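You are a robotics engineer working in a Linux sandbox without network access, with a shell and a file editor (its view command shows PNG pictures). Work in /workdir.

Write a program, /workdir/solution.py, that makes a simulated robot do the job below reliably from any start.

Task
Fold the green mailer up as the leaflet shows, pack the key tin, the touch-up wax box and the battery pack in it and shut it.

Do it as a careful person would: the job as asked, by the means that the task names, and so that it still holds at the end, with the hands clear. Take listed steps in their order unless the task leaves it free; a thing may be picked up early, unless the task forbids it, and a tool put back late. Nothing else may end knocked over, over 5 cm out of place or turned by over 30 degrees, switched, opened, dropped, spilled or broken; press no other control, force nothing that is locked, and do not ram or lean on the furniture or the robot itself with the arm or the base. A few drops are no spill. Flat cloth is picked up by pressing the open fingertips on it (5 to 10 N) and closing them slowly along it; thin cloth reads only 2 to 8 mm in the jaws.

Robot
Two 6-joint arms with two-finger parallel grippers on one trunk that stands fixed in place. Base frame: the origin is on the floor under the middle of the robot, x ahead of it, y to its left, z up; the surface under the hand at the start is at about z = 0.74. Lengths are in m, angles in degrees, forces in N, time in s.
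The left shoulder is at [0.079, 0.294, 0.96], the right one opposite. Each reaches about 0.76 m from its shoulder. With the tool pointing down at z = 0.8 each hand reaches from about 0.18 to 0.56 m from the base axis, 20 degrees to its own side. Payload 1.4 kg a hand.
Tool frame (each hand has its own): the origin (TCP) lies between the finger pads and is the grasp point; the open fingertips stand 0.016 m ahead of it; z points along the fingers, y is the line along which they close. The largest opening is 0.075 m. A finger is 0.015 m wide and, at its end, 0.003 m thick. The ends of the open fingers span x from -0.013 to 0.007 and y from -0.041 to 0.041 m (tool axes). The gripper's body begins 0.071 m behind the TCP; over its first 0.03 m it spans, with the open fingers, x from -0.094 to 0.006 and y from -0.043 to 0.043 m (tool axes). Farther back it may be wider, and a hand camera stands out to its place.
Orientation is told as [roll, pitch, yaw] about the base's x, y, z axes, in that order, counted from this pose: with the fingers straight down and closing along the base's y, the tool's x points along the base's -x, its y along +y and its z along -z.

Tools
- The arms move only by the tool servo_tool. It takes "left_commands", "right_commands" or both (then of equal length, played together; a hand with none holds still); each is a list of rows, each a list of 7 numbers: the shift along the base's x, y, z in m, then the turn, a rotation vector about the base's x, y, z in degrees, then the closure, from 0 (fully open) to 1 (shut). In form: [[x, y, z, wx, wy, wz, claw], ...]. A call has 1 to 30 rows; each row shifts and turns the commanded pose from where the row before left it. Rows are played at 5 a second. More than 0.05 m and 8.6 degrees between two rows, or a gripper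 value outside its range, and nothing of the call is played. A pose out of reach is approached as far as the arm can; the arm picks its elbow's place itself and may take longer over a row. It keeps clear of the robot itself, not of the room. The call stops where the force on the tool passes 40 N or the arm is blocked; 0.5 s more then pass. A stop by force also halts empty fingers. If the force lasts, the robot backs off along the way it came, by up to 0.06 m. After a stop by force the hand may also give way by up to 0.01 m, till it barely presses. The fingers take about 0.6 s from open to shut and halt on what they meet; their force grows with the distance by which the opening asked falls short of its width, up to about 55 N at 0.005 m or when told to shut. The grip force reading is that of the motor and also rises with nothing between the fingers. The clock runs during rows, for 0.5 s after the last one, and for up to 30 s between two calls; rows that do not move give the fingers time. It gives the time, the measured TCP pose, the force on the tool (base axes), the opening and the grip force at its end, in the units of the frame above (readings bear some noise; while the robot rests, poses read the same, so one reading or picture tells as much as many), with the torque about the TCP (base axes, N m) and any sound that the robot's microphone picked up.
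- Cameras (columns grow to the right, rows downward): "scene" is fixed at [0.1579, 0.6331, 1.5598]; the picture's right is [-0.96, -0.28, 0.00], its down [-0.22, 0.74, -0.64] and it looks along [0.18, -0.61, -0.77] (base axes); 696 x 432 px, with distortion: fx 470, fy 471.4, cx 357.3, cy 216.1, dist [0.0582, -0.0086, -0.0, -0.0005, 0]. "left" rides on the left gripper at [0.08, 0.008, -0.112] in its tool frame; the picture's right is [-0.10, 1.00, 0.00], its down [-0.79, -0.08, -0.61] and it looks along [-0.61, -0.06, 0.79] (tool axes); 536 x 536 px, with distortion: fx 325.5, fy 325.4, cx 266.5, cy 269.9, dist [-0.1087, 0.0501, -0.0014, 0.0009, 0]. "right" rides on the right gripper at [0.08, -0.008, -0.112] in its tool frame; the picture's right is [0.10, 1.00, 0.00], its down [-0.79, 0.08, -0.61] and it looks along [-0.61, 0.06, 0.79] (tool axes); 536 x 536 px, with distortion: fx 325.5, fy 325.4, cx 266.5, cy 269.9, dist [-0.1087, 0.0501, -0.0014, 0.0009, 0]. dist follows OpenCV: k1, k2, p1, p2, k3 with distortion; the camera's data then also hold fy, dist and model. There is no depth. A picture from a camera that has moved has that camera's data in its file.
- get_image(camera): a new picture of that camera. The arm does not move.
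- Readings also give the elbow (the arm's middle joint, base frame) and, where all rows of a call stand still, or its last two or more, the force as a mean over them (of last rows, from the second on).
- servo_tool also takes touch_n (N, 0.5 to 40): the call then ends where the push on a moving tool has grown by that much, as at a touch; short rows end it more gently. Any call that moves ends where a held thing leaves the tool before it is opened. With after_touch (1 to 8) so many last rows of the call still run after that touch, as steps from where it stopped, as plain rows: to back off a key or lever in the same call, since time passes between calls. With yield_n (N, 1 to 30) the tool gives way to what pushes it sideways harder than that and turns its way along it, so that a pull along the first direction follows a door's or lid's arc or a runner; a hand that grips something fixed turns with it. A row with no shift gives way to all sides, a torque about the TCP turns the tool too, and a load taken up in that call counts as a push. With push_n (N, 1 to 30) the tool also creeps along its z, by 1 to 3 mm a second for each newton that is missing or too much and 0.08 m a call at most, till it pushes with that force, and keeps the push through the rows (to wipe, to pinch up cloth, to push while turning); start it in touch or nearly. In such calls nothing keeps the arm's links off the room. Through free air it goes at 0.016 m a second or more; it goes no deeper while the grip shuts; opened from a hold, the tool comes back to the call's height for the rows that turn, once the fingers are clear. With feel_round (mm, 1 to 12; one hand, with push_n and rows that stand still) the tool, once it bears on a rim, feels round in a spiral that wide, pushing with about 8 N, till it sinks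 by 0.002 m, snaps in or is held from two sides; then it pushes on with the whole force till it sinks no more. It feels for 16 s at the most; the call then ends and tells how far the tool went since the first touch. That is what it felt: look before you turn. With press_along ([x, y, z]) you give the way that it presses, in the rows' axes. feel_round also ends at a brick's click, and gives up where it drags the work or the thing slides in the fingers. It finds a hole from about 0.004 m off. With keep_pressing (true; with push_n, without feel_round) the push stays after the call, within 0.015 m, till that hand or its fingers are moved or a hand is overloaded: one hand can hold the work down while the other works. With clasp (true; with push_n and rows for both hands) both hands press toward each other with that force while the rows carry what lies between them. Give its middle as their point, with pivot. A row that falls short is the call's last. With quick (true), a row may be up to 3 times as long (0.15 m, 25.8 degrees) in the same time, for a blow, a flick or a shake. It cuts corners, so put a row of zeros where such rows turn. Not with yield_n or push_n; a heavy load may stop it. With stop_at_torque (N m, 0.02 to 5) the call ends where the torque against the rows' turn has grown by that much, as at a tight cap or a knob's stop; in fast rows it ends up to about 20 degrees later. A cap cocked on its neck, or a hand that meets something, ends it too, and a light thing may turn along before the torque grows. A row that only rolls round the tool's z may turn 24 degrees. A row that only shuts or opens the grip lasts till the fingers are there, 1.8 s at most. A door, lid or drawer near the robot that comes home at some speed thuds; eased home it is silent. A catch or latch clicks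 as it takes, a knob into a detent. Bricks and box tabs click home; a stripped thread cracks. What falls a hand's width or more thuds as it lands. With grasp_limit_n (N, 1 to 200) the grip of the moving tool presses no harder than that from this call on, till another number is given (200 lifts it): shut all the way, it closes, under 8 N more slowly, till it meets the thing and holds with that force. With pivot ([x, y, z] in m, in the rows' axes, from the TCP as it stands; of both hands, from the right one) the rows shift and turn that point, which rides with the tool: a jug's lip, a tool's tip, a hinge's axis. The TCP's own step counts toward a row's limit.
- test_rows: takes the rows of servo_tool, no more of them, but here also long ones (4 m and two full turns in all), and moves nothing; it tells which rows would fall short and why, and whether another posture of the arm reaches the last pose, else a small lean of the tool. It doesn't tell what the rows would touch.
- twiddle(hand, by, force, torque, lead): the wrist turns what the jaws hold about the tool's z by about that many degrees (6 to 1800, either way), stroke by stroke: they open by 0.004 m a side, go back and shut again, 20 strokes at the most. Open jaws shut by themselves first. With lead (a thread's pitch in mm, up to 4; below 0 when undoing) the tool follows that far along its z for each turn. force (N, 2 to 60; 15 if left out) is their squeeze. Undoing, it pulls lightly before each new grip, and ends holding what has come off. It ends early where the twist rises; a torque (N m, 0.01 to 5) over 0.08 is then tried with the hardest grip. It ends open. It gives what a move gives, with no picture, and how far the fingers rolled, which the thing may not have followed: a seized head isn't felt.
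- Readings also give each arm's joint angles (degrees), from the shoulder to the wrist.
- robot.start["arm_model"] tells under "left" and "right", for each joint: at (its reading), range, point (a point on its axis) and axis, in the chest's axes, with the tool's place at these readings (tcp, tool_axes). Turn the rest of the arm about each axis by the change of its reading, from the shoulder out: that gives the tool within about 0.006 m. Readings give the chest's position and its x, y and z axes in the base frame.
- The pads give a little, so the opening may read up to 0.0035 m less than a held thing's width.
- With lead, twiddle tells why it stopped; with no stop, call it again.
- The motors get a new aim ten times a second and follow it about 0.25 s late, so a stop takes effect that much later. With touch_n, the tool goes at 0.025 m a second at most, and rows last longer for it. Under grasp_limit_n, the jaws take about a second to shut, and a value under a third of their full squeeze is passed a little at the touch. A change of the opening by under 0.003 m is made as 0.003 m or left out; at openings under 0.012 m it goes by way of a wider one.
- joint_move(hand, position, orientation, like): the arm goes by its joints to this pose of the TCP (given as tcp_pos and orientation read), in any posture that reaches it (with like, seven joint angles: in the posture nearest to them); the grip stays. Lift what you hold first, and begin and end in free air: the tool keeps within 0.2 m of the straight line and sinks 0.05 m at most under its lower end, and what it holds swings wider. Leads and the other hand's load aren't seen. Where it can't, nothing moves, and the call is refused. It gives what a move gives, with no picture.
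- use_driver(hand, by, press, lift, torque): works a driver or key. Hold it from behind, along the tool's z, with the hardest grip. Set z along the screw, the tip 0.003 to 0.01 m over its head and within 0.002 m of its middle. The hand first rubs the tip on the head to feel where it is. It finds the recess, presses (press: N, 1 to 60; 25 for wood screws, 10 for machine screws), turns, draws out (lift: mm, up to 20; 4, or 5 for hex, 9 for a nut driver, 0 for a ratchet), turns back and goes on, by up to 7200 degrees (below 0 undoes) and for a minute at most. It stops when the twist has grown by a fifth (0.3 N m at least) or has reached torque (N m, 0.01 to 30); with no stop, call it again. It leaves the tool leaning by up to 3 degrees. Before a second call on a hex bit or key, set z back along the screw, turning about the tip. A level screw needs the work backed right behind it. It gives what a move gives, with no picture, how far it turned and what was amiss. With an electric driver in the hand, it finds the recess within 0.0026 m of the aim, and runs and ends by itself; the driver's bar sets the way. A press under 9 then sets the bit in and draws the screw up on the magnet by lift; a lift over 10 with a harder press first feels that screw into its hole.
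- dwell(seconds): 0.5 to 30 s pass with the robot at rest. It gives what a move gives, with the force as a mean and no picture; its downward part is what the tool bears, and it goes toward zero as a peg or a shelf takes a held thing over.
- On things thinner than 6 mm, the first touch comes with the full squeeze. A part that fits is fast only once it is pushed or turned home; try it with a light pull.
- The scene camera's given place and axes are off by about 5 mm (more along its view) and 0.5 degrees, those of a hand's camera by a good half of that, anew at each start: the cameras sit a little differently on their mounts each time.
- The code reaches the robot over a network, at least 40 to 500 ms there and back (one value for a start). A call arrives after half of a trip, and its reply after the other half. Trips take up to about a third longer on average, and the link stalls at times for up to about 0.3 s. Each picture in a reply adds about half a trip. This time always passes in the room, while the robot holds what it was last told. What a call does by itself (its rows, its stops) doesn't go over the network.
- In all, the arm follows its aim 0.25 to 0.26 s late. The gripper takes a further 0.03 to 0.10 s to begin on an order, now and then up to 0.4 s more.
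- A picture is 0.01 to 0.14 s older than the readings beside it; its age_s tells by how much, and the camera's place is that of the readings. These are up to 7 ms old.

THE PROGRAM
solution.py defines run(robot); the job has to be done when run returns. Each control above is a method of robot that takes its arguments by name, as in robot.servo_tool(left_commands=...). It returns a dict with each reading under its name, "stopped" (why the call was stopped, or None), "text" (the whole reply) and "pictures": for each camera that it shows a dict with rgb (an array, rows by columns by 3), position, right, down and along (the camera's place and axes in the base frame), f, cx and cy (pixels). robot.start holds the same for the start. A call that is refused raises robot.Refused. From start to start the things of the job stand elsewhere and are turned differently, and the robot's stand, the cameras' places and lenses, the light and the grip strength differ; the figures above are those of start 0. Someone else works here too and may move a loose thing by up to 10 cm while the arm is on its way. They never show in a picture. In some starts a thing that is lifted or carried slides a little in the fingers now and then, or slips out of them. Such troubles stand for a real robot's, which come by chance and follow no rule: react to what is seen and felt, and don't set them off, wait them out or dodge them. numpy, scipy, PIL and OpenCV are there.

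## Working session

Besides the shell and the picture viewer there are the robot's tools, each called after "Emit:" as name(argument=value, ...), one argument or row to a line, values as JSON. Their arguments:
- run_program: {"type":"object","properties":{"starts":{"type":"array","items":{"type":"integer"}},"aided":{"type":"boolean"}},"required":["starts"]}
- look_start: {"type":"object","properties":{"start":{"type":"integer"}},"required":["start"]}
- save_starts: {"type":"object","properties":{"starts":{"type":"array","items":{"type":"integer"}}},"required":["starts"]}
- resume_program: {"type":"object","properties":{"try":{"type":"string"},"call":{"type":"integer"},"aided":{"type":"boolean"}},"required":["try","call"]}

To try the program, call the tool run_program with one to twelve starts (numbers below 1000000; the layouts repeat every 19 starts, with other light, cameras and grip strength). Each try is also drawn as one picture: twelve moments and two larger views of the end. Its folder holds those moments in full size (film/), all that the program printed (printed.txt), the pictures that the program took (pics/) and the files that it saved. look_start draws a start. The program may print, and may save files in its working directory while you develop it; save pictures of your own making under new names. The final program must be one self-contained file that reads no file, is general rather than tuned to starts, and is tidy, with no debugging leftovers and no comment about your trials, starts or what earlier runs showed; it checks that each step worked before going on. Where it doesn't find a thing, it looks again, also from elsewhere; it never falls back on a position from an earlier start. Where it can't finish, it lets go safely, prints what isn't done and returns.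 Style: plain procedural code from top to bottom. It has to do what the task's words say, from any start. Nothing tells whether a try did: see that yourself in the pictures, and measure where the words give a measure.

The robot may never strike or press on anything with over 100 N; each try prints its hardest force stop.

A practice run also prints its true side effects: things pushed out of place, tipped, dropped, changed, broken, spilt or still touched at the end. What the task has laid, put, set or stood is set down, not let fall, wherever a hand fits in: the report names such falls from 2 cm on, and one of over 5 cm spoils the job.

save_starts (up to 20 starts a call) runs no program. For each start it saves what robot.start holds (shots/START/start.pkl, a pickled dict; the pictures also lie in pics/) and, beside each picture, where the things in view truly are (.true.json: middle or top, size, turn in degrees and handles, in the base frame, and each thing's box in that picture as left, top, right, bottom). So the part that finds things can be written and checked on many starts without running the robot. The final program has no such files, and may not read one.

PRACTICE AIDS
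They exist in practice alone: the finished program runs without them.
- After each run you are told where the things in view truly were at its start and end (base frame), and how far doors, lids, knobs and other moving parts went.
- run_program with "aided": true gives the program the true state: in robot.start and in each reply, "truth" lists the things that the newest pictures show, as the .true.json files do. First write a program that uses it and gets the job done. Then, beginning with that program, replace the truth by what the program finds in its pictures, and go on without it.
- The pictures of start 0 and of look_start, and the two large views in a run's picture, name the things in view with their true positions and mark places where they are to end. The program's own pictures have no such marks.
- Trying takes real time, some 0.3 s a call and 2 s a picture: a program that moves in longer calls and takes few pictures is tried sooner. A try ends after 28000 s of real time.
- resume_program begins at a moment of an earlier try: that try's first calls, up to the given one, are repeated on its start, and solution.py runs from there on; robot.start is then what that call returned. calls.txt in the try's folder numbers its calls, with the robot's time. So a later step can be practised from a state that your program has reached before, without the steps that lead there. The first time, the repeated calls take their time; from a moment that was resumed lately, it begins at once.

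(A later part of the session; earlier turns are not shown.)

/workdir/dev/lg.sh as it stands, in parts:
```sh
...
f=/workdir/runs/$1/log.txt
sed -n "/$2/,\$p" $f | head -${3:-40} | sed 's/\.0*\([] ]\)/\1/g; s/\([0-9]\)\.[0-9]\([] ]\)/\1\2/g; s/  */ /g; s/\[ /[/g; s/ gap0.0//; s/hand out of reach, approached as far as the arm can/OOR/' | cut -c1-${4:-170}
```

```bash
cd /workdir/src; cat f_fold.py
```

```text
# ---------------------------------------------------------------- folding

PALM = vec(6, 0, -71)


def spot(h, x, y, z):
    """A point for the left hand, as it is for the left hand or mirrored for the right one."""
    return vec(x, y * SIDE[h], z)


def slide(h, points, R, tip=TIP, step=30.0):
    glide(h, [at(point, R, tip) for point in points], step)


def hover(h, point, R):
    """Brings the shut fingers over a point of the mailer. Gives the tool axes, leaned as far as the arm needs."""
    R = mailer_frame()[1].T @ leaned(h, at(point, R))[1]
    swing(h, at(point + vec(-30, 0, 95), R), 0)
    return R


def press(h, point, R, force):
    point = vec(*point[:2], CARD + 3)
    glide(h, [at(point + vec(-14, 0, 37), R), at(point + 9 * UP, R)]
          + [pushing(h, point, R, -UP * force * k) for k in (0, 0.15, 0.4, 0.7, 1)], 20)
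    say(h)
    if tip_place(h)[2] > 22:
        raise Trouble("the %s hand could not press the mailer down" % h)
    may_have_moved(3, 1)


def hold(h, point, R, force=22.0):
    """Presses the mailer onto the table with the shut fingers."""
    R = hover(h, point, R)
    confirm(h)
    press(h, point, R, force)
    return R


def ease_off(h, *shifts):
    """Takes the push off the tool and moves it on by these shifts in the mailer's frame."""
    p, R = true_pose(h)
    glide(h, [(p, R)] + [(p + mailer_frame()[1] @ shift, R) for shift in shifts], 20)


def back_out(h, distance=90.0):
    p, R = true_pose(h)
    glide(h, [(p + 2 * UP, R), (p + 10 * UP - distance * R[:, 2], R)], 25)


def slide_blank(goal):
    """Slides the flat blank to the goal under the fingers of both hands, which lean the way that they go."""
    start, force = S.x[PLACE].copy(), 10
    points = {h: spot(h, np.clip(365 - (start[0] + goal[0]) / 2, -40, 95), 80, CARD + 3) for h in HANDS}
    ways = {h: unit(np.diff(placed(points[h][None], np.array([start, goal])), axis=0)[0, 0]) for h in HANDS}
    axes = {h: hold(h, points[h], turn(9 * np.cross(UP, ways[h] @ rz(start[2]))) @ upright(h, 0, 4), force) for h in HANDS}

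    def pose(h, ahead=0):
        return pushing(h, points[h] + ahead, axes[h], force * (0.55 * ways[h] @ mailer_frame()[1] - UP))

    poses = {h: [] for h in HANDS}
    for k in np.linspace(0, 1, 9)[1:]:
        S.x[PLACE] = start + (goal - start) * k
        for h in HANDS:
            poses[h].append(pose(h))
    if play({h: line(h, poses[h], 60) for h in HANDS}):
        say('left'); say('right')
        play({h: line(h, [pose(h, np.clip(points[h] - tip_place(h), -20, 20) * [1, 1, 0])], 5) for h in HANDS})
    say('left'); say('right')
    left, right = (tip_place(h) - points[h] for h in HANDS)
    S.x[PLACE] += *(mailer_frame()[1] @ (left + right) / 2)[:2], (right - left)[0] / 160 / RAD
    move({h: line(h, [true_pose(h), (true_pose(h)[0] + 70 * UP, true_pose(h)[1])]) for h in HANDS})
    may_have_moved(15, 5)


def pry(h, edge, out, length, R, finger, top, preload=25.0, gap=46.0):
    """Presses one pad against the edge of a flat panel and carries the edge up by friction, which leaves the
    panel standing open a little."""
    tip = pad(finger, gap)
    swing(h, at(edge + 8 * out + 60 * UP, R, tip), gap)
    slide(h, [edge + 8 * out + 14 * UP], R, tip)
    may_have_moved(1.5, 0.5)
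    confirm(h)
    slide(h, [edge + 5 * out + 5 * UP, edge + 5 * out - 4 * UP], R, tip, 5)
    say(h, tip)
    slide(h, [edge + out * (5 - (preload + 5) * k / 6) + UP * (k / 2 - 4) for k in range(1, 7)], R, tip)
    say(h, tip)
    path = [edge - out * preload + UP * z for z in np.arange(-0.3, 3.5, 0.7)]
    path += [edge + out * (length * (np.cos(a * RAD) - 1) - preload) + UP * length * np.sin(a * RAD)
             for a in np.linspace(6, top, 13)]
    slide(h, path, R, tip)
    say(h, tip); peek(h)
    ease_off(h, 0.6 * length * out - 0.1 * length * UP, 0.6 * length * out + 30 * UP)
    may_have_moved(5, 2)


def raise_handle(h):
    """Bends up the inner wall of one side, while the other hand holds the blank next to it."""
    swing(h, far_pose(h))
    hold(OTHER[h], spot(h, 16, 118, 0), sided(h, ry(-5) @ rx(40) @ DOWN), 15)
    pry(h, spot(h, 0, 229.6, 0), spot(h, 0, 1, 0), 65, sided(h, rx(-16) @ DOWN), SIDE[h], 65)
    expect(h + " top", 2, 2)
    expect(h + " inner", 31, 4)
    back_out(OTHER[h])


def take_handle(h):
    """Stands the inner wall upright between the jaws and grips it."""
    R, outer = sided(h, rx(-25) @ DOWN), pad(SIDE[h], OPENING)
    end = on_panel(h + " inner", spot(h, 0, 229.6, 0))
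    start = spot(h, 22, abs(end[1]) + 12, 0)
    swing(h, at(start + 80 * UP, R, outer), OPENING)
    slide(h, [start + 8 * UP], R, outer)
    glide(h, [(*at(spot(h, 22, y, z), R, pad(SIDE[h], gap)), gap) for y, z, gap in ((202, 9, 50), (178, 15, 10))], 8)
    set_gap(h, 0, grasp_limit_n=200)
    expect(h + " top", 20, 12)
    expect(h + " inner", 45, 12)


def tilted(point, tilt, pivot=-122.0):
    """A point of the blank, when the blank is tilted up about a line across it."""
    return vec(pivot, 0, 0) + ry(-tilt) @ (point - vec(pivot, 0, 0))


def handle_pose(h, tilt, slope=65):
    """The hand's pose on the handle, for a tilt of the blank and a slope of the handle."""
    R = sided(h, rx(slope - 90) @ DOWN)
    return at(tilted(spot(h, 22, 166.5, 3) - 16 * R[:, 2], tilt), ry(-tilt) @ R)


def move_by_handle(h, goal, tilt):
    """Slides the mailer to the goal by the gripped wall and tilts its far end up on the way."""
    start, poses = S.x[PLACE].copy(), []
    for k in np.linspace(0.1, 1, 10):
        S.x[PLACE] = start + (goal - start) * k
        poses.append(handle_pose(h, tilt * k ** 0.6))
    glide(h, poses, 12)


def drop_handle(h, tilt):
    p, R = handle_pose(h, tilt, 45)
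    glide(h, [(p, R), (p, R, 20), (p - 15 * R[:, 2], R, 40), (p - 80 * R[:, 2], R)], 12)
    expect(h + " top", 2, 2)
    expect(h + " inner", 32, 3)


def lid_axes(h, point, slope):
    """Tool axes with which the flat side of the shut fingers lies under the lid."""
    spin = max(min(slope - 90, 0), -np.interp(point[2], (55, 115), (5, 65)))
    yaw, aside = np.interp(abs(point[1]), (90, 180), (5, 22)), np.interp(slope, (90, 122, 145), (75, 58, 34))
    return sided(h, rz(yaw) @ rx(-aside) @ DOWN @ rz(spin))


def lid_pose(h, point, slope):
    return at(point, lid_axes(h, point, slope))


def polar(h, hinge, slope, radius, y):
    """A point at this slope and distance from a hinge across the blank."""
    return spot(h, hinge + radius * np.cos(slope * RAD), y, HALF_CARD + radius * np.sin(slope * RAD))


def across(h, back, aside):
    """Tool axes with the jaws closing along the mailer's x, leaning toward the robot and to the hand's side."""
    return sided(h, ry(-back) @ rx(-aside) @ rz(-90) @ DOWN)


def prop_lid(h, goal):
    """Brings the blank to the goal and leaves it tilted, with its lid on the other hand's fingers."""
    o = OTHER[h]
    take_handle(h)
    move_by_handle(h, goal, 32)
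    say(h); peek(h)
    if S.reply[h + "_finger_gap"] < 0.001:
        raise Trouble("the side wall is not held")
    swing(o, lid_pose(o, spot(o, 140, 182, 100), 90), 0)
    glide(o, [lid_pose(o, spot(o, x, y, z), 28) for x, y, z in ((142, 175, 72), (148, 68, 72), (135, 68, 115), (128, 68, 140))], 15)
    say(o); peek('scene')
    drop_handle(h, 32)
    peek('scene')


def crease_front(h):
    """Holds the front wall down while the other hand lifts all the rest."""
    o = OTHER[h]
    point = spot(h, -92, 30, 0)
    press(h, point, hover(h, point, across(h, 14, 12)), 22)
    peek(h, 'scene')
    glide(o, [lid_pose(o, polar(o, -59, a, 235, 68), a + 10) for a in range(36, 85, 6)], 15)
    say(o); peek('scene')
    glide(o, [lid_pose(o, polar(o, -59, a, 235, 68), a + 10) for a in range(78, 29, -6)], 20)
    back_out(h, 80)
    peek('scene')


def crease_moment(angle, rest=0.0):
    """What the crease of the front or back wall takes to be bent to an angle from where it rests, in N mm.
    Far over, the ears bear on the side walls and add to it."""
    return 10.5 * np.clip(angle - rest, 0, 20 + 0.38 * (angle - 20)) + np.interp(angle, (138, 150), (0, 250))


def press_base(h):
    """Presses the tilted base flat, which bends the back wall up over the other hand's fingers."""
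    point = spot(h, -16, 45, 0)
    press(h, point, hover(h, point, across(h, 24, 20)), 22)
    may_have_moved(10, 3)
    expect("back", 52, 6)
    expect("front", 36, 4)
    expect("lid", 6, 4)
    expect(OTHER[h] + " wing", 10, 6)


def slope_of(h, hinge, tip=TIP):
    x, _, z = tip_place(h, tip)
    return np.arctan2(z - 7, x - hinge) / RAD


def sweep_lid(h, first, most, last):
    """Pushes the lid over the base from behind, and lets it come back. Far over, the fingers slide down
    to the back wall, which spares the lid's crease."""
    def pose(a, moment):
        radius = np.interp(a, (60, 105, 122, 138), (135, 120, 90, 52))
        point = polar(h, 59, a + np.interp(a, (118, 138), (3, -6)), radius, 60)
        way = ry(-a) @ vec(-np.interp(a, (110, 125, 139, 147), (0, 0.6, 0.6, 0.3)), 0, 1)
        return pushing(h, point, lid_axes(h, point, a), way * moment / radius)

    done = push(h, [pose(a, crease_moment(a, first - 10)) for a in np.arange(most, first, -4)[::-1]], 14)
    say(h, tag=f'{slope_of(h, 59):.0f}'); peek('scene')
    if done and most > 140 and slope_of(h, 59) < most - 2:
        push(h, [pose(most, crease_moment(most) + 250)], 4)
        say(h, tag=f'{slope_of(h, 59):.0f}'); peek('scene')
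    glide(h, [pose(a, 0.6 * crease_moment(a, 0.62 * (most - 20))) for a in np.arange(last, most, 7)[::-1]], 20)


def press_handle(h):
    R = sided(h, rx(-25) @ DOWN)
    glide(h, [pushing(h, spot(h, 22, 166.5, 3) - 16 * R[:, 2], R, -UP * force) for force in (0, 8, 16, 24)], 12)


def start_back(h, goal):
    """Bends the back wall half way up, and leaves the other hand's fingers behind the lid."""
    prop_lid(h, goal + [8, 6 * SIDE[h], 2 * SIDE[h]])
    crease_front(h)
    press_base(h)
    sweep_lid(OTHER[h], angle("back"), 102, 42)
    expect("back", 51, 6)
    expect("lid", 2, 3)
    back_out(h, 80)
    may_have_moved(3, 1)
    look(h)


def fold_back(h, goal, most):
    """Sweeps the lid far over the base with the other hand, so that the back wall springs back to upright."""
    o = OTHER[h]
    if angle("back") < 38:
        start_back(h, goal)
    else:
        behind = max(angle("back") - 20, 27)
        swing(o, lid_pose(o, polar(o, 59, behind, 135, 195), 90), 0)
        glide(o, [lid_pose(o, polar(o, 59, behind, 135, 60), behind)], 18)
    take_handle(h)
    press_handle(h)
    say(h); peek(h)
    sweep_lid(o, min(angle("back"), 60), most, 66)
    expect("back", 80, 5)
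    expect("lid", 4, 6)
    expect(o + " wing", 3, 4)
    for side in HANDS:
        expect(side + " back ear", -12, 5)
    glide(o, [lid_pose(o, polar(o, 59, 62, 135, 195), 90)], 18)
    swing(o, far_pose(o))
    drop_handle(h, 0)
    may_have_moved(8, 3)


def fold_front(h, force):
    """Sweeps the front wall far over the base, so that it springs back to upright."""
    o, start, R, tip = OTHER[h], angle("front"), across(h, 20, 33), pad(-SIDE[h], 30)

    def pose(a, moment, away=0.0):
        radius = 44
        point = polar(h, -59, 180 - a, radius, 42) if a > 70 else polar(h, -59, 180 - a, 63, 52) + 19 * R[:, 2]
        normal = vec(np.sin(a * RAD), 0, np.cos(a * RAD))
        return pushing(h, point - normal * HALF_CARD - vec(away, 0, 0), R, normal * moment / radius, tip)

    hold(o, spot(o, 25, 55, 0), across(o, 16, 30), 25)
    p, axes = pose(start, 0, 14)
    swing(h, (p + 60 * UP, axes), 30)
    look(h)
    if push(h, [pose(start, 0, 14)] + [pose(a, crease_moment(a, start)) for a in np.linspace(start, 153, 21)], 12):
        say(h, tip, f'{180 - slope_of(h, -59, tip):.0f}'); peek(h)
        push(h, [pose(158, force * 44)], 4)
    expect("front", 80, 5)
    may_have_bent(4, "back")
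    for side in HANDS:
        expect(side + " front ear", -20, 5)
    say(h, tip, f'{180 - slope_of(h, -59, tip):.0f}'); peek(h)
    p, axes = pose(72, 0, 6)
    glide(h, [pose(a, 0.6 * crease_moment(a, 90)) for a in np.linspace(145, 80, 8)] + [(p, axes), (p + 60 * UP, axes)], 14)
    may_have_moved(8, 3)
    back_out(o)


def front_grip(h, above=0.0):
    return at(on_panel("front", spot(h, -101 - above, 42, 0)), across(h, np.clip(90 - angle("front"), 5, 22), 25))


def shift_box(goal):
    """Slides the box to the goal by its standing front wall."""
    h = "left" if ease("left", front_grip("left")) > min(ease("right", front_grip("right")), 12) else "right"
    swing(h, front_grip(h, 75), 40)
    confirm(h)
    glide(h, [front_grip(h, 45), front_grip(h)], 20)
    set_gap(h, 0, grasp_limit_n=40)
    start, poses = S.x[PLACE].copy(), []
    for k in np.linspace(0, 1, 6):
        S.x[PLACE] = start + (goal - start) * k
        poses.append(front_grip(h))
    glide(h, poses, 12)
    say(h)
    let_go(h, 36, 70)
    may_have_moved(6, 2)


def upright(h, back=25.0, aside=0.0):
    """Tool axes with the jaws closing along the mailer's y, leaning away from the lid and to the hand's side."""
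    return sided(h, rx(-aside) @ ry(-back) @ DOWN)


def is_locked(h):
    return angle(h + " outer") > 80


def fold_ears(h, most, enough):
    """Sweeps the two ears of one side far in, so that they spring back to about square. The finger's height
    keeps a loose wall short of upright meanwhile, or the ear would dig into the card below it."""
    loose = not is_locked(OTHER[h])
    for wall, s, back, aside in (("front", -1, 10, 36), ("back", 1, 20 if loose else 26, 51)):
        ear = "%s %s ear" % (h, wall)
        if angle(ear) >= enough:
            continue

        def pose(e, force, slope, radius=45.0, away=0.0):
            angles = {ear: e, wall: slope}
            point, behind = (on_panel(ear, spot(h, s * 89, 95.1 + radius, -d - away), angles) for d in (7, 8))
            R = across(h, back, np.interp(e, (60, 115), (aside, 33)))
            return pushing(h, vec(*point[:2], max(point[2], 29)), R, (point - behind) * force)

        start, slope = min(angle(ear), 25), angle(wall)
        p, axes = pose(start, 0, slope, 75, 19 + 7 * s)
        swing(h, (p + 50 * UP, axes), 0)
        confirm(h)
        glide(h, [pose(start, 0, slope, 75, 19 + 7 * s), pose(start, 0, slope, 46, 18 + 5 * s)], 14)
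        glide(h, [pose(e, np.interp(e - start, (0, 25), (0, 4)), np.interp(e, (20, 80), (87, 80)) if loose else slope)
                  for e in np.linspace(start, most, 15)], 12)
        say(h); peek(h)
        expect(ear, 75, 6)
        if loose:
            expect(wall, 73 - 5 * s, 6)
        p, axes = pose(62, 0, 84, 44, 6)
        glide(h, [pose(e, np.interp(e, (80, most), (0, 3)), 86) for e in np.linspace(most - 12, 72, 6)]
              + [(p, axes), (p + spot(h, -15, 20, 70), axes)], 14)
        may_have_moved(3, 1)
        peek(h)


def press_ear(h, wall):
    """Grips an ear and presses it down, which stands its wall upright."""
    s, ear = 1 if wall == "back" else -1, "%s %s ear" % (h, wall)

    def pose(slope, force, e=86, back=0.0):
        R, angles = upright(h, 29 + s * (slope - 70) / 2, 4), {wall: slope, ear: e}
        return pushing(h, on_panel(ear, spot(h, s * 88, 139, 0), angles) - back * R[:, 2], R, -UP * force)

    start = angle(wall)
    glide(h, [(*pose(start, 0, 78, 55), 36), pose(start, 0, 78, 25), pose(start, 0, 80)], 20)
    set_gap(h, 0, grasp_limit_n=30)
    glide(h, [pose(a, force) for a, force in zip(np.linspace(start, 92, 5), (0, 3, 6, 9, 11))], 8)
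    say(h); peek(h)


def let_go(h, gap=36.0, distance=50.0):
    p, R = true_pose(h)
    glide(h, [(p, R), (p, R, gap), (p, R), (p + distance * UP, R)], 25)


def roll_pose(h, y, z, roll, gap, inward=0.0, up=0.0):
    R = upright(h, np.interp(y, (100, 180), (42, 24)), roll)
    return (*pushing(h, spot(h, 24, y, z), R, spot(h, 0, -inward, up), pad(-SIDE[h], gap)), gap)


def raise_side(h):
    """Raises a side wall from under its outer crease and turns its inner half loosely over the ears."""
    swing(h, roll_pose(h, 245, 75, 45, 0)[:2], 0)
    look(h)
    glide(h, [roll_pose(h, y, z, 45, 0) for y, z in ((243, 12), (190, 9), (178, 11))], 14)
    glide(h, [roll_pose(h, *row) for row in (
        (170, 30, 45, 0, 1, 1), (157, 51, 42, 0, 1, 1), (143, 67, 40, 20, 1, 1),
        (112, 86, 40, 60), (85, 98, 40, 75), (61, 99, 39, 75), (55, 84, 31, 62), (53, 66, 16, 54), (53, 58, 8, 50))], 8)


def squeeze(h, force):
    """Changes the force of a grip. The gripper leaves small changes out, so it may have to open a little first."""
    set_gap(h, 0, grasp_limit_n=force)
    if (S.reply[h + "_grasp_force"] > 22) != (force > 22):
        set_gap(h, S.reply[h + "_finger_gap"] * 1000 + 4)
        set_gap(h, 0, grasp_limit_n=force)


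def lock_side(h):
    """Pinches the two halves of a side wall together and presses their ridge down with the gripper's palm,
    till the tabs click into their slots."""
    def palm(force):
        return push(h, [pushing(h, spot(h, -39, 95.5, 66), upright(h, 46), -UP * force, PALM)], 6)

    S.clicks = 0
    glide(h, [roll_pose(h, *row) for row in ((55, 48, 0, 46), (62, 38, 0, 39), (74, 31, 0, 28), (82, 28, 0, 22))], 5)
    say(h); peek(h)
    for forces in ((0, 14, 24, 31, 37), (31, 37, 43), (31, 37, 43), (37, 43, 49)):
        squeeze(h, 200)
        say(h, tag='pinch'); peek(h)
        if S.reply[h + "_finger_gap"] < 0.0065:
            raise Trouble("the side wall has not come round its ears")
        squeeze(h, 7)
        for force in forces:
            if (S.clicks and force > 24) or not palm(force):
                break
            say(h, PALM); peek(h)
        if S.clicks:
            break
        palm(24)
    for name in ("outer", "top", "inner", "front ear", "back ear"):
        expect(h + " " + name, 90, 0.5)
    for wall in ("front", "back"):
        expect(wall, 87.5, 1)
    may_have_moved(4, 2)


def side_grip(h, force=0.0, above=0.0):
    return pushing(h, spot(h, 5, 95, 26 + above), upright(h, 28), -UP * force)


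def hold_side(h):
    """Grips a locked side wall and presses it down."""
    swing(h, side_grip(h, above=80), 40)
    confirm(h)
    glide(h, [side_grip(h, above=55), side_grip(h)], 20)
    set_gap(h, 0, grasp_limit_n=40)
    glide(h, [side_grip(h, force) for force in (6, 14)], 10)


def roll_side(h):
    """Rolls a side wall over its ears and locks it. For the first side the other hand stands the end walls
    upright by their other ears; for the second the first side does."""
    o = OTHER[h]
    first = not is_locked(o)
    if first:
        hold(o, spot(o, 0, 40, 0), upright(o, 25, 5))
    else:
        hold_side(o)
    raise_side(h)
    say(h); peek(h)
    if first:
        back_out(o, 100)
        press_ear(o, "front")
        let_go(o)
        press_ear(o, "back")
    lock_side(h)
    let_go(o, 36, 70)
    let_go(h, 36, 70)
```

```bash
cd /workdir/src; cat g_pack.py h_close.py z_run.py x_dev.py
```

```text
# ---------------------------------------------------------------- moving and packing the things

GRIP_HEIGHT = 6.5
PACKING_LEANS = (27, 18, 35)
ALL_LEANS = PACKING_LEANS + (8, 45, -4, -16, -26)


def list_things():
    """Each thing with its size, its colour, and its place across the box with the hand's roll there."""
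    return [SimpleNamespace(name=name, size=size, ways_to_lie=[size], colour=colour, slot=slot, roll=roll, place=None)
            for name, size, colour, slot, roll in (("key tin", (70, 42, 16), "red", 48, 8),
                                                   ("touch-up wax box", (85, 32, 16), "red", -52, -8),
                                                   ("battery pack", (52, 30, 18), "yellow", -4, 0))]


def footprint(size, places):
    return placed(block(*(np.linspace(-0.5, 0.5, 4) * length for length in size[:2]), (0,)), np.atleast_2d(places))


def grip_pose(place, size, lean):
    R = rz(place[2]) @ ry(-lean) @ DOWN
    return vec(*place[:2], TABLE + max(GRIP_HEIGHT, size[2] - 14)) - R @ TIP, R


def room_for(h, place, size, lean):
    p, R = grip_pose(place, size, lean)
    return min(ease(h, (p, R)), ease(h, (p + 80 * UP, R)), clearances(h, [(p, R, OPENING)])[0] - 8)


def best_grip(h, place, size, leans):
    """The room that the best grip on a thing leaves the hand, with that grip's way round and lean."""
    grips = [(room_for(h, place + [0, 0, half_turn], size, lean), half_turn, lean) for half_turn in (0, 180) for lean in leans]
    return max(grips, key=lambda grip: min(grip[0], 9) + grip[0] / 50 - abs(grip[2] - 27) / 10)


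def hand_for(thing):
    return "left" if thing.place[1] > np.clip(S.x[1], -20, 20) else "right"


def look_closely(h, thing):
    """Corrects a thing's place from the hand over it. Tells how far it lay from where it was taken to be."""
    before = thing.place
    if not spot_thing([take(h)], thing, before, 130, 0.45):
        raise Trouble("the %s is not where it was" % thing.name)
    thing.place[2] = before[2] + (thing.place[2] - before[2] + 90) % 180 - 90
    return np.linalg.norm(thing.place - before)


def pull_closer(h, thing):
    """Draws a thing that can't be gripped where it lies toward an easier place, under the shut fingers."""
    way = vec(S.x[0] + 120, S.x[1] + 260 * SIDE[h], 0) - vec(*thing.place[:2], 0)
    way = unit(way + [-1, 0, 0]) * 65
    R = rz(np.arctan2(thing.place[1] - 300 * SIDE[h], thing.place[0] - 60) / RAD) @ ry(-10) @ DOWN
    top = lambda: vec(*thing.place[:2], TABLE + thing.size[2] + 1)
    R = leaned(h, (top() - R @ TIP, R))[1]
    swing(h, (top() - R @ [0, 0, 120], R), OPENING)
    look_closely(h, thing)
    origin, axes = mailer_frame()
    glide(h, [(top() + 15 * UP - R @ [0, 0, 35], R, 0)] + [
        pushing(h, in_mailer_frame(top() + k * way), axes.T @ R, (pull * unit(way) - force * UP) @ axes)
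        for k, pull, force in ((0, 0, 0), (0, 0, 5), (0, 0, 10), (0.1, 3, 10), (1, 3, 10))], 10)
    say(h)
    back_out(h)
    thing.place = thing.place + 0.8 * way
    set_gap(h, OPENING)
    look_closely(h, thing)


def pick(h, thing, leans):
    """Takes a thing across its width and lifts it clear of the others. Gives the hand's lean."""
    for _ in range(6):
        room, half_turn, lean = best_grip(h, thing.place, thing.size, leans)
        if room < 3:
            pull_closer(h, thing)
            continue
        thing.place[2] += half_turn
        p, R = grip_pose(thing.place, thing.size, lean)
        swing(h, (p + 80 * UP, R), OPENING)
        if look_closely(h, thing) < 12:
            break
    else:
        raise Trouble("the %s can't be gripped where it lies" % thing.name)
    p, R = grip_pose(thing.place, thing.size, lean)
    glide(h, [(p + 30 * UP, R, min(thing.size[1] + 30, OPENING)), (p, R)], 15)
    set_gap(h, 0, grasp_limit_n=25)
    say(h)
    S.carried = thing
    carry(h, line(h, [(p + 40 * UP, R)], 15))
    return lean


def carry(h, rows):
    """Moves with a thing in the jaws, and checks that it is still there."""
    thing, done = S.carried, play({h: rows})
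    if abs(S.reply[h + "_finger_gap"] * 1000 + 1 - thing.size[1]) > 5:
        length, width, height = thing.ways_to_lie[0]
        thing.ways_to_lie[1:] = (length, height, width), (width, height, length)
        S.carried = None
        raise Trouble("the %s is not held" % thing.name)
    if not done:
        raise Trouble("the hand was stopped with the %s" % thing.name)


def release(h):
    set_gap(h, S.carried.size[1] + 8)
    S.carried = None


def in_the_way(size, places, route, margin=0):
    """Which places of a thing the blank touches on its route, or the hands at their work on it."""
    points = footprint(vec(*size) + 2 * margin, places)
    hit = np.zeros(points.shape[:2], bool)
    for start, end in zip(route, route[1:]):
        for place in np.linspace(start, end, 8):
            x, y, _ = np.moveaxis((points - [*place[:2], 0]) @ rz(place[2]), -1, 0)
            lid = end is not route[-1] or np.array_equal(place, start)
            hit |= (np.abs(y) < np.interp(x, (-137, -136, -76, -75, 75, 76, 235, 236, 305, 306),
                                          (-1, 164, 164, 244, 244, 164, 156, 100, 100, -1))) & (lid | (x < 165))
    for place, width in zip(route[1:], (38, 48)):
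        x, y, _ = np.moveaxis(points - [*place[:2], 0], -1, 0)
        hit |= (np.abs(x - 12) < width) & (np.abs(y) < 305)
    return hit.any(1)


def free_place(h, thing, lean, route):
    """The nearest place on the table at which a thing is out of the way and easy to take again."""
    places = block(np.arange(260, 591 - thing.size[0] / 2, 8.0), route[-1][1] + SIDE[h] * np.arange(180, 400, 8.0), (0,))
    margin = table_margin(footprint(thing.size, places)).min(1)
    cost = np.linalg.norm(places[:, :2] - thing.place[:2], axis=1) + 6 * np.maximum(35 - margin, 0)
    cost += 2000 * in_the_way(thing.size, places, route, 6)
    for other in S.things:
        if other is not thing:
            apart = np.abs(footprint(other.size, other.place)[0, :, None, :2] - places[:, :2]) - vec(*thing.size[:2]) / 2
            cost += 40 * np.maximum(-(apart - [14, 30]).max(2).min(0), 0)
    for i in np.argsort(cost):
        if margin[i] > 12 and min(room_for(h, places[i], thing.size, a) for a in (lean, 27)) > 6:
            return places[i]
    raise Trouble("there is no room for the %s" % thing.name)


def set_aside(thing, route):
    h = hand_for(thing)
    lean = pick(h, thing, ALL_LEANS)
    place = free_place(h, thing, lean, route)
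    p, R = grip_pose(place, thing.size, lean)
    carry(h, arc(h, [(p + 40 * UP, R)]))
    carry(h, line(h, [(p + z * UP, R) for z in (25, 12, 6, 2, -2)]))
    release(h)
    thing.place = place
    glide(h, [(p + 25 * UP, R), (p + 80 * UP, R, OPENING)], 20)
    look_closely(h, thing)


def is_packed(thing):
    x, y, _ = in_mailer_frame(vec(*thing.place[:2], TABLE))
    return abs(x) < 50 and abs(y) < 80


def pack(thing):
    h = hand_for(thing)
    swing(OTHER[h], far_pose(OTHER[h]))
    if best_grip(h, thing.place, thing.size, PACKING_LEANS)[0] < 5:
        set_aside(thing, [S.x[PLACE]])
    lean = pick(h, thing, PACKING_LEANS)
    R = rx(thing.roll) @ ry(-max(lean, 26)) @ DOWN
    point = vec(2, thing.slot, CARD + max(GRIP_HEIGHT, thing.size[2] - 14) + thing.size[1] / 2 * abs(np.sin(thing.roll * RAD)))
    p, axes = true_pose(h)
    out = max(265 - abs(in_mailer_frame(p)[1]), 0)
    carry(h, line(h, [(p + mailer_frame()[1] @ spot(h, 0, out, 0), axes)]))
    carry(h, arc(h, [at(spot(h, -15, 250, 55), R)]))
    carry(h, line(h, [at(spot(h, -20, 170, 98), R), at(vec(-20, thing.slot, 98), R)]))
    look(h)
    carry(h, line(h, [at(point + vec(-8, 0, 62), R), at(point + 12 * UP, R)], 20))
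    carry(h, line(h, [at(point - 2 * UP, R)], 5))
    say(h)
    release(h)
    slide(h, [point + 25 * UP, vec(-20, thing.slot * 0.8, 95)], R, step=25)
    origin, axes = mailer_frame()
    thing.place = vec(*(origin + axes @ point)[:2], S.x[2])
    set_gap(h, OPENING)
    spot_thing([take(h)], thing, thing.place, 60, 0.45)
    slide(h, [spot(h, -25, 200, 115)], R)


# ---------------------------------------------------------------- shutting

def sideways(h, away=0.0):
    """Tool axes for the jaws to go round the standing lid from the side. Farther off, the tool turns a little
    to spare the wrist."""
    return sided(h, rz(2 + away / 9)) @ across(h, 0, 65 - away / 12)


def lid_grip(h, away=0.0):
    return at(on_panel("lid", spot(h, 176, 68, 0)) - away * sideways(h)[:, 2], sideways(h, away))


def hold_lid(h):
    """Pinches the lid across the flat wing."""
    swing(h, lid_grip(h, 100), 40)
    look(h)
    glide(h, [lid_grip(h, 85), lid_grip(h)], 20)
    set_gap(h, 0, grasp_limit_n=200)
    say(h); peek(h)


def release_lid(h, gap):
    p, R = true_pose(h)
    glide(h, [(p, R), (p, R, gap), (p - 70 * R[:, 2], R)], 20)


def wrap(h, panel, hinge, out, length, reach, before_pinch=None):
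    """Pushes a wing or the flap forward round its crease with one finger, till it lies between the jaws with
    the lid, and pinches the two flat together, so that it springs back to about square."""
    R, tip = sideways(h), lambda gap: pad(-SIDE[h], gap)

    def pose(a, gap, radius=reach, away=0.0, share=1.0):
        angles = {panel: a}
        point, behind = (on_panel(panel, hinge + radius * out - d * UP, angles)
                         for d in (away + 2 + 3 * np.cos(a * RAD / 2) ** 2, 99))
        return (*pushing(h, point, R, unit(point - behind) * share * crease_moment(a) * length / 190 / radius, tip(gap)), gap)

    p, axes, _ = pose(0, 58, reach, 19, 0)
    swing(h, (p - 70 * axes[:, 2], mailer_frame()[1] @ sideways(h, 110)), 58)
    look(h)
    glide(h, [pose(0, 58, reach, 19, 0)], 20)
    glide(h, [pose(a, 58) for a in range(0, 91, 9)], 12)
    say(h, tip(58)); peek(h)
    glide(h, [pose(a, reach * np.sin(a * RAD) + 8) for a in range(99, 136, 9)], 12)
    say(h, tip(46)); peek(h)
    if before_pinch:
        before_pinch()
    glide(h, [(*at(on_panel("lid", hinge - 0.72 * reach * out + (gap / 2 - 6) * UP), R), gap) for gap in (38, 30, 22, 14)], 12)
    set_gap(h, 8, grasp_limit_n=200)
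    say(h); peek(h)
    expect(panel, 95, 6)


def unwrap(h, way):
    """Opens the jaws round the lid and a folded panel, which springs back, and draws the hand off."""
    p, R = true_pose(h)
    forward = mailer_frame()[1] @ vec(-1, 0, 0)
    glide(h, [(p, R)] + [(p + forward * (gap / 2 - 6), R, gap) for gap in (14, 34, 54, 72)]
          + [(p + 30 * forward + mailer_frame()[1] @ way, R)], 20)


def fold_flap(h):
    o = OTHER[h]
    hold_lid(o)
    wrap(h, "flap", spot(h, 236.3, 20, 0), vec(1, 0, 0), 165, 42, lambda: release_lid(o, 12))
    unwrap(h, spot(h, 0, 50, 60))


def fold_wing(h):
    wrap(h, h + " wing", spot(h, 166, 87.2, 0), spot(h, 0, 1, 0), 105, 36)


def fold_wings():
    """One hand holds the lid while the other folds its wing, and then by that wing's pinch."""
    hold_lid("right")
    fold_wing("left")
    release_lid("right", 40)
    fold_wing("right")
    for h in HANDS:
        unwrap(h, spot(h, 0, 110, 20))


def lid_push(h, slope, force):
    """The hand's pose with its shut fingers on the back of the lid."""
    angles = {"lid": slope}
    point, behind = (on_panel("lid", spot(h, 210, 18, -d - np.interp(slope, (0, 25), (12, 5))), angles) for d in (0, 1))
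    return pushing(h, point, across(h, np.interp(slope, (0, 50), (0, 10)), 42), unit(point - behind) * force)


def flap_push(h, slope, flap, force):
    """The hand's pose with its shut fingers on the face of the flap."""
    angles = {"lid": slope, "flap": flap}
    point, behind = (on_panel("flap", spot(h, 262, 22, -d), angles) for d in (5, 6))
    return pushing(h, point, across(h, 28, 45), unit(point - behind) * force)


def shut_lid(h):
    """Lowers the lid with one hand. The other first backs the box, then pushes the flap in behind the front wall."""
    o = OTHER[h]
    R = across(o, 28, 45)

    def lower(*slopes):
        glide(h, [lid_push(h, a, crease_moment(a) / 88) for a in slopes], 12)
        say(h); peek(h, o)

    swing(o, at(spot(o, -90, 70, 100), R), 0)
    look(o)
    glide(o, [at(spot(o, -78, 22, 45), R), pushing(o, spot(o, -64, 22, 42), R, vec(2, 0, 0))], 15)
    p, axes = lid_push(h, -6, 0)
    swing(h, (p - 70 * axes[:, 2], axes), 0)
    look(h)
    glide(h, [(p, axes)], 20)
    lower(*range(0, 49, 6))
    glide(o, [at(spot(o, x, 22, z), R) for x, z in ((-85, 50), (-90, 100))]
          + [flap_push(o, 48, flap, force) for flap, force in ((75, 0), (92, 0), (98, 2), (102, 4))], 12)
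    say(o); peek(h, o)
    for slopes in ((52, 56, 60), (63, 66, 69)):
        move({h: line(h, [lid_push(h, a, 7) for a in slopes]), o: line(o, [flap_push(o, a, 102, 4) for a in slopes])})
        say(h); say(o); peek(h, o)
    ease_off(o, vec(-15, 0, 3), spot(o, -45, 60, 50))
    lower(73, 77, 81, 86, 90)
    for force in (12, 20):
        push(h, [lid_push(h, 91, force)], 5)
        say(h); peek(h, o)
    ease_off(h, 10 * UP, 70 * UP)
    peek(h, o)


# ---------------------------------------------------------------- the job

def withdraw():
    """Sets down what is carried, and takes both hands off the mailer."""
    for h in HANDS:
        S.aim[h] = read_pose(S.reply, h)
        p, R = S.aim[h]
        if S.carried and S.gap[h] == 0 and S.reply[h + "_finger_gap"] > 0.01:
            play({h: steps((p, R, 0), (vec(*p[:2], TABLE + 20), R, 0), 10)}, touch_n=8)
            release(h)
            p, R = S.aim[h]
        if p[2] < TABLE + 200:
            gap = max(S.gap[h], S.reply[h + "_finger_gap"] * 1000 + 18)
            away = 50 * UP - 50 * R[:, 2] if R[2, 2] < -0.6 else -90 * R[:, 2]
            play({h: [(p, R, gap)] * 3 + steps((p, R, gap), (p + away, R, gap), 20)})
    S.carried = None


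def attempt(aim, step):
    try:
        step()
    except Trouble as trouble:
        print("%s: %s" % (aim, trouble))
        withdraw()
        may_have_moved(8, 3)


def achieve(aim, is_done, step, check, tries=3):
    """Does a step and checks it, till its aim is reached. The step is told how often it has been tried."""
    for count in range(tries):
        if not is_done():
            attempt(aim, lambda: step(count))
            check()
    if not is_done():
        raise Trouble(aim)
    stage(aim)


def near(goal, shift, yaw):
    return np.linalg.norm(S.x[:2] - goal[:2]) < shift and abs(S.x[2] - goal[2]) < yaw


def make_room(goal):
    """Sets aside the things that lie in the way, and squares the blank up on the table."""
    squared = vec(np.clip(S.x[0], 310, goal[0]), goal[1], 0)

    def route():
        return S.x[PLACE], S.x[PLACE] if near(squared, 26, 10) else squared, goal

    def blocking():
        return [thing for thing in S.things if in_the_way(thing.size, thing.place, route())]

    def step(count):
        if not blocking():
            slide_blank(squared)
            survey()
        for thing in blocking():
            set_aside(thing, route())

    def check():
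        find_things(S.things)
        track(S.views[:1], 0.45)

    achieve("making room for the blank", lambda: near(squared, 26, 10) and not blocking(), step, check, 9)


def square_box(goal, shift=16, yaw=6):
    achieve("squaring the box up", lambda: near(goal, shift, yaw), lambda count: shift_box(goal), survey)


def fold_walls(goal):
    for h in ("right", "left"):
        achieve("bending the %s side's end up" % h, lambda: angle(h + " inner") > 18, lambda count: raise_handle(h),
                lambda: survey(h + " inner"), 4)
    achieve("raising the back wall", lambda: angle("back") > 64, lambda count: fold_back("left", goal, 159 + 2 * count),
            lambda: survey("back", "front"))
    for force in (29, 34, 38):
        if angle("front") < 78:
            attempt("raising the front wall", lambda: fold_front("left", force))
            survey("front")
    achieve("raising the front wall", lambda: angle("front") > 68, lambda count: fold_front("left", 34), lambda: survey("front"), 2)


def turn_ears_in(h, goal, most, enough):
    square_box(goal)
    hold(OTHER[h], spot(h, 0, -40, 0), upright(OTHER[h], 27, 10))
    fold_ears(h, most, enough)
    back_out(OTHER[h])


def check_side(h):
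    """Looks at a side wall after a try to lock it. One that has sprung open may have any shape."""
    survey(h + " outer")
    if not is_locked(h):
        for name, value, spread in (("top", 25, 10), ("inner", 65, 15), ("front ear", 72, 10), ("back ear", 72, 10)):
            expect(h + " " + name, value, spread)
        may_have_bent(0 if is_locked(OTHER[h]) else 9, "front", "back")
        survey(h + " outer")


def fold_sides(goal):
    ears = {h: (h + " front ear", h + " back ear") for h in HANDS}
    for h in ("right", "left"):
        achieve("folding the %s ears in" % h, lambda: min(map(angle, ears[h])) >= 60,
                lambda count: turn_ears_in(h, goal, 142 + 4 * count, 60), lambda: survey(*ears[h]))
    for h in ("right", "left"):
        def roll(count):
            """Once the end walls are upright, the side wall jams under an ear that stands out."""
            most, enough = (158, 78) if is_locked(OTHER[h]) else (146, 60)
            if angle(h + " outer") < 25 and min(map(angle, ears[h])) < enough:
                turn_ears_in(h, goal, most, enough)
                survey(*ears[h])
            square_box(goal)
            roll_side(h)

        achieve("locking the %s side" % h, lambda: is_locked(h), roll, lambda: check_side(h))


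def pack_things():
    find_things(S.things)
    for thing in S.things:
        achieve("packing the " + thing.name, lambda: is_packed(thing), lambda count: pack(thing),
                lambda: is_packed(thing) or find_things([thing]), 4)
    survey()


def shut_box():
    goal, wings = vec(380, 8, 0), ("left wing", "right wing")
    square_box(goal, 15, 5)
    achieve("folding the flap", lambda: angle("flap") > 75, lambda count: fold_flap("left"), lambda: survey("flap"))
    achieve("folding the wings", lambda: min(map(angle, wings)) > 80, lambda count: fold_wings(), lambda: survey(*wings), 2)
    achieve("shutting the lid", lambda: angle("lid") > 84, lambda count: shut_lid("left"), lambda: survey("lid"), 2)


def run(robot):
    begin(robot)
    S.things = list_things()
    try:
        first_shots = [make_shot(robot.start, name) for name in robot.start["pictures"]]
        find_mailer(vec(370, 0, 0), vec(230, 260, 180))
        for h in HANDS:
            learn_arm(h)
        find_things(S.things)
        find_table(S.views + first_shots)
        goal = vec(max(np.clip(S.x[0] - 15, 390, 405), S.table.near + 130), np.clip(S.x[1], 20, 50), 0)
        make_room(goal)
        fold_walls(goal)
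        fold_sides(goal)
        pack_things()
        shut_box()
        print("The mailer is folded, packed and shut.")
    except (Trouble, robot.Refused) as trouble:
        print("Not done: %s, and what comes after it." % trouble)
        withdraw()


# ---------------------------------------------------------------- development only
import pickle, os
np.set_printoptions(precision=2,suppress=True,linewidth=190)
TN={'front wall':'front','back wall':'back','lid':'lid','tuck flap':'flap'}
for a in HANDS:
    for k,v in {'front ear':'front ear','back ear':'back ear','outer wall':'outer','wall top':'top','inner wall':'inner','lid wing':'wing'}.items(): TN[a+' '+k]=a+' '+v
def short(n): return n if ' ' not in n else n[0].upper()+''.join(w[0] for w in n.split()[1:]) if 'ear' in n else n[0].upper()+n.split()[1][:3]
def overlay(shot,scale=1):
    im=(255*(np.clip(shot.rgb,0,255)/255)**.75*(.6+.4*shot.clear[...,None])).astype(np.uint8)
    im=cv2.resize(im,None,fx=scale,fy=scale)
    px,ac,pan,J=visible_edges(shot,S.x,np.ones(len(NAMES),bool))
    if len(px):
        ok=edge_profile(shot,px,ac,1)[0].max(1)>.45
        for p,o in zip(px,ok): cv2.circle(im,tuple(np.rint((p+.5)*scale-.5).astype(int)),1,(255,255,0) if o else (255,0,0),-1)
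    return im if shot.name=='scene' else im[::-1,::-1][int(100*scale):]
def save(n): pickle.dump({k:v for k,v in S.__dict__.items() if k not in('robot','views')},open(n+'.pkl','wb'))
def load(robot,f):
    S.__dict__.update(pickle.load(open('/workdir/runs/'+f+'.pkl','rb'))); S.robot=robot; S.reply=robot.start
    for h in HANDS:
        if not getattr(DEV,'dry',0) and np.linalg.norm(read_pose(S.reply,h)[0]-S.aim[h][0])>6: S.aim[h]=read_pose(S.reply,h)
    S.clicks=0; S.__dict__.setdefault('carried',None)
    if 'gap' not in S.__dict__: S.gap={h:75*(1-S.grip[h]) for h in HANDS}
DEV=SimpleNamespace(log=[],n=0,truth={},quiet=False,pics=True,cheat=False,last={})
_make,_track,_play=make_shot,track,play
def make_shot(reply,name):
    DEV.truth={t['name']:t for t in reply.get('truth',[])}; DEV.reply=reply
    shot=_make(reply,name); shot.truth=DEV.truth; return shot
def track(shots,enough):
    unsure=[n for n in NAMES[1:] if S.cov[ANGLE[n],ANGLE[n]]>15**2]
    x0=S.x.copy(); c0=S.cov.copy(); h=shots[0].name
    tip=lambda: tip_place(h) if h in HANDS else S.x[:3].copy()
    a=tip(); q=_track(shots,enough); DEV.n+=1; truth={}
    for shot in shots: truth.update(shot.truth)
    T={TN[n[13:]]:t['now'] for n,t in truth.items() if n[13:] in TN and 'now' in t}; m=truth.get('green mailer')
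    txt=' '.join(f"{short(n)}={angle(n):.0f}"+(f"/{T[n]:.0f}" if n in T and abs(T[n]-angle(n))>1.5 else '') for n in NAMES[1:] if n in T and (abs(T[n]-x0[ANGLE[n]])>3.5 or abs(angle(n)-x0[ANGLE[n]])>3.5 or n in(unsure or{})) or n not in T and n in (unsure or {}))
    if not DEV.quiet: print(f" #{DEV.n} {''.join(s.name[0] for s in shots)} t{S.reply['time']:.0f} {S.found.sum():.0f}/{S.shown.sum():.0f}{'' if q else ' FAIL'} d{np.round(tip()-a).astype(int)} box{np.round(S.x[:3]).astype(int)}"+(f" T[{m['centre'][0]*1000:.0f} {m['centre'][1]*1000:.0f} {m['yaw']+90:.0f}]"+(f" tilt{m['tilt']}" if m['tilt'] else '') if m else ''),txt)
    if DEV.cheat:
        for n,v in T.items(): expect(n,v,1.5)
    if DEV.pics:
        cv2.imwrite(f'o{DEV.n:03d}.jpg',np.hstack([cv2.resize(im,(im.shape[1]*432//im.shape[0],432)) for im in map(overlay,shots)])[...,::-1])
        pickle.dump((x0,c0,dict(S.seen_at),{k:v for k,v in S.reply.items() if k!='pictures'},[(s.name,s.lens,s.q,s.gap) for s in shots],unsure,truth),open(f'o{DEV.n:03d}.pkl','wb'))
    return q
def play(paths,**o):
    ok=_play(paths,**o); r=S.reply
    if ok and DEV.pics: DEV.log.append((dict(S.aim),{k:v for k,v in r.items() if k not in('pictures','truth','text')})); pickle.dump(DEV.log,open('log.pkl','wb'))
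    extra={k:v for k,v in r.items() if k not in S.robot.start and k not in('truth',) and 'allow a turn' not in k and 'mean force' not in k and 'so far' not in k and 'stopped in' not in k}
    if not ok or extra: print(' !!',r['time'],str(r['stopped'])[:70],str(extra)[:160])
    return ok
def say(h,tip=TIP,tag=''):
    p,R=S.aim[h]; q=arm_angles(h,p,R)[0]; p,R=arm_pose(h,q+joint_error(h,q)); o,A=mailer_frame()
    print(f"  {tag} {h[0]} t{S.reply['time']:.0f} aim{np.round(A.T@(p+R@tip-o),1)} at{np.round(tip_place(h,tip),1)} F{np.round(A.T@S.reply[h+'_contact_force'],0)} gap{S.reply[h+'_finger_gap']*1000:.1f}")
def peek(*cams,tag=''):
    T={}
    for c in cams: T.update({t['name']:t for t in S.robot.get_image(camera=c).get('truth',[])})
    m=T.get('green mailer',{})
    if DEV.cheat and tag=='set':
        for n,t in T.items():
            if n[13:] in TN and 'now' in t: expect(TN[n[13:]],t['now'],1.5)
    now={short(TN[n[13:]]):t['now'] for n,t in sorted(T.items()) if n[13:] in TN and 'now' in t}
    if m: now.update(x=m['centre'][0]*1000,y=m['centre'][1]*1000,yaw=m['yaw']+90,tilt=m['tilt'])
    new={k:v for k,v in now.items() if abs(v-DEV.last.get(k,0))>1.5}; DEV.last.update(new)
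    print('  TRUE',tag,' '.join(f"{k}={v:.0f}" for k,v in new.items()))
_save=save
def save(n): _save(n); print('SAVED',n,S.calls)
class Counted:
    def __init__(s,r): s.r=r; s.start=r.start; s.Refused=r.Refused
    def __getattr__(s,k):
        def f(**a): S.calls+=1; return getattr(s.r,k)(**a)
        return f
_begin,_load=begin,load
def begin(robot): _begin(robot); S.robot=Counted(robot); S.calls=0
def load(robot,f,calls=None):
    _load(robot,f); S.robot=Counted(robot)
    if calls: S.calls=calls

import builtins
def print(*a,**k):
    if getattr(DEV,'dry',0) or not DEV.pics or not os.path.isdir('/workdir/src') and 0: return builtins.print(*a,**k)
    with open('log.txt','a') as f: builtins.print(*a,**k,file=f)
def stage(aim):
    print('== DONE',aim,'t',S.reply['time'],'call',S.calls); _save('c%d'%S.calls) if DEV.pics else 0
def note(thing,fits):
    t=DEV.truth.get(thing.name); p=max(fits,key=lambda f:f[1])
    if p[1]>.45 and p[3] is thing: print('   ',thing.name[:3],np.round(p[0]).astype(int),' '.join(f'{f[1]:.2f}' for f in fits),*([np.round([t['centre'][0]*1000,t['centre'][1]*1000,t['yaw']]).astype(int)] if t else []))
```

```bash
cd /workdir; for s in 0 1 2 3 4 5 9 13 14 16; do echo "--- $s"; grep -E "== DONE|^[a-zN].*:|!!" runs/062_start$s/log.txt | sed 's/== DONE//; s/hand out of reach, approached as far as the arm can/OOR/' | cut -c1-140 | grep -v "left the tool" | tail -12; done
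```

```text
--- 0
 locking the right side t 489.8 call 287
 squaring the box up t 489.8 call 287
 squaring the box up t 515.8 call 301
 !! 576.3 stopped in row 2 (left hand): the force on the tool passed its limit a {}
 locking the left side t 586.7 call 362
 packing the key tin t 628.2 call 390
 packing the touch-up wax box t 654.9 call 407
 packing the battery pack t 678.1 call 424
 squaring the box up t 695.1 call 436
 folding the flap t 732.6 call 457
folding the wings: a place is out of the left hand's reach
Not done: folding the wings, and what comes after it.
--- 1
 raising the front wall t 278.3 call 157
 squaring the box up t 293.1 call 166
 folding the right ears in t 330.3 call 187
 squaring the box up t 330.3 call 187
 folding the left ears in t 368.4 call 208
 squaring the box up t 368.4 call 208
 locking the right side t 457.0 call 279
 squaring the box up t 457.0 call 279
 squaring the box up t 494.0 call 300
 !! 532.4 stopped in row 2 (left hand): the force on the tool passed its limit a {'heard': 'click, click'}
 locking the left side t 539.6 call 333
Not done: the key tin was not found, and what comes after it.
--- 2
 folding the left ears in t 351.8 call 212
 squaring the box up t 351.8 call 212
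 !! 423.0 stopped in row 2 (right hand): the force on the tool passed its limit  {}
 !! 426.1 stopped in row 11 (right hand): the force on the tool passed its limit {'heard': 'click, click'}
 locking the right side t 433.1 call 281
 squaring the box up t 433.1 call 281
 squaring the box up t 468.1 call 302
 locking the left side t 533.8 call 365
 packing the key tin t 573.5 call 393
 packing the touch-up wax box t 599.0 call 410
 packing the battery pack t 620.9 call 427
Not done: the mailer was not found, and what comes after it.
--- 3
 squaring the box up t 443.6 call 249
 squaring the box up t 483.9 call 272
 !! 525.0 None {'heard': 'click, click'}
 locking the left side t 535.7 call 310
 packing the key tin t 602.8 call 348
packing the touch-up wax box: the touch-up wax box is not held
 !! 647.8 stopped in row 3 (right hand): the force on the tool passed its limit  {}
packing the touch-up wax box: the hand was stopped with the touch-up wax box
 !! 649.0 stopped in row 2 (right hand): the force on the tool changed by as muc {}
 packing the touch-up wax box t 659.8 call 382
 packing the battery pack t 689.1 call 399
Not done: the mailer was not found, and what comes after it.
--- 4
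 making room for the blank t 111.0 call 80
 bending the right side's end up t 136.8 call 96
 bending the left side's end up t 162.9 call 112
 !! 328.5 None {'right OOR': "row 27 (row 27: the arm would meet the robot's body; short by 0.011 m and 5.0 degrees)"}
 !! 329.3 None {'right OOR': "row 1 (row 1: the arm would meet the robot's body; short by 0.01 m and 6.0 degrees)"}
raising the back wall: a hand was stopped on its way
Not done: raising the back wall, and what comes after it.
--- 5
 making room for the blank t 113.6 call 66
 bending the right side's end up t 142.4 call 82
 bending the left side's end up t 171.9 call 98
 raising the back wall t 271.6 call 142
 raising the front wall t 302.2 call 157
 !! 309.3 None {'the left forearm leant on something, up to 7 N': ''}
 !! 324.4 None {'the left forearm leant on something, up to 7 N': ''}
folding the right ears in: squaring the box up
 !! 358.4 None {'the left forearm leant on something, up to 4 N': ''}
folding the right ears in: squaring the box up
folding the right ears in: squaring the box up
Not done: folding the right ears in, and what comes after it.
--- 9
 making room for the blank t 73.3 call 47
 bending the right side's end up t 102.5 call 63
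 bending the left side's end up t 132.5 call 79
 raising the back wall t 224.8 call 121
 raising the front wall t 255.1 call 136
folding the right ears in: squaring the box up
folding the right ears in: squaring the box up
folding the right ears in: squaring the box up
Not done: folding the right ears in, and what comes after it.
--- 13
 locking the right side t 379.6 call 237
 squaring the box up t 393.0 call 246
 squaring the box up t 427.4 call 267
 !! 472.4 None {'heard': 'click, click'}
 locking the left side t 478.8 call 317
 packing the key tin t 548.3 call 364
 packing the touch-up wax box t 574.2 call 381
 packing the battery pack t 599.2 call 398
 squaring the box up t 615.8 call 410
 folding the flap t 644.6 call 430
folding the wings: a place is out of the left hand's reach
Not done: folding the wings, and what comes after it.
--- 14
 squaring the box up t 492.3 call 270
 !! 527.2 None {'heard': 'click, click'}
 locking the left side t 534.5 call 296
packing the key tin: the key tin is not held
 packing the key tin t 597.7 call 330
packing the touch-up wax box: the touch-up wax box is not where it was
 packing the touch-up wax box t 655.4 call 363
 packing the battery pack t 687.3 call 382
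 squaring the box up t 706.0 call 394
 folding the flap t 740.6 call 414
folding the wings: a place is out of the left hand's reach
Not done: folding the wings, and what comes after it.
--- 16
 locking the right side t 385.8 call 236
 squaring the box up t 385.8 call 236
 squaring the box up t 421.5 call 257
 !! 458.3 None {'heard': 'click, click'}
 locking the left side t 466.6 call 293
 packing the key tin t 528.7 call 337
 packing the touch-up wax box t 579.8 call 370
 packing the battery pack t 604.4 call 387
 squaring the box up t 622.0 call 399
 folding the flap t 651.5 call 419
 folding the wings t 699.2 call 450
Not done: shutting the lid, and what comes after it.
```

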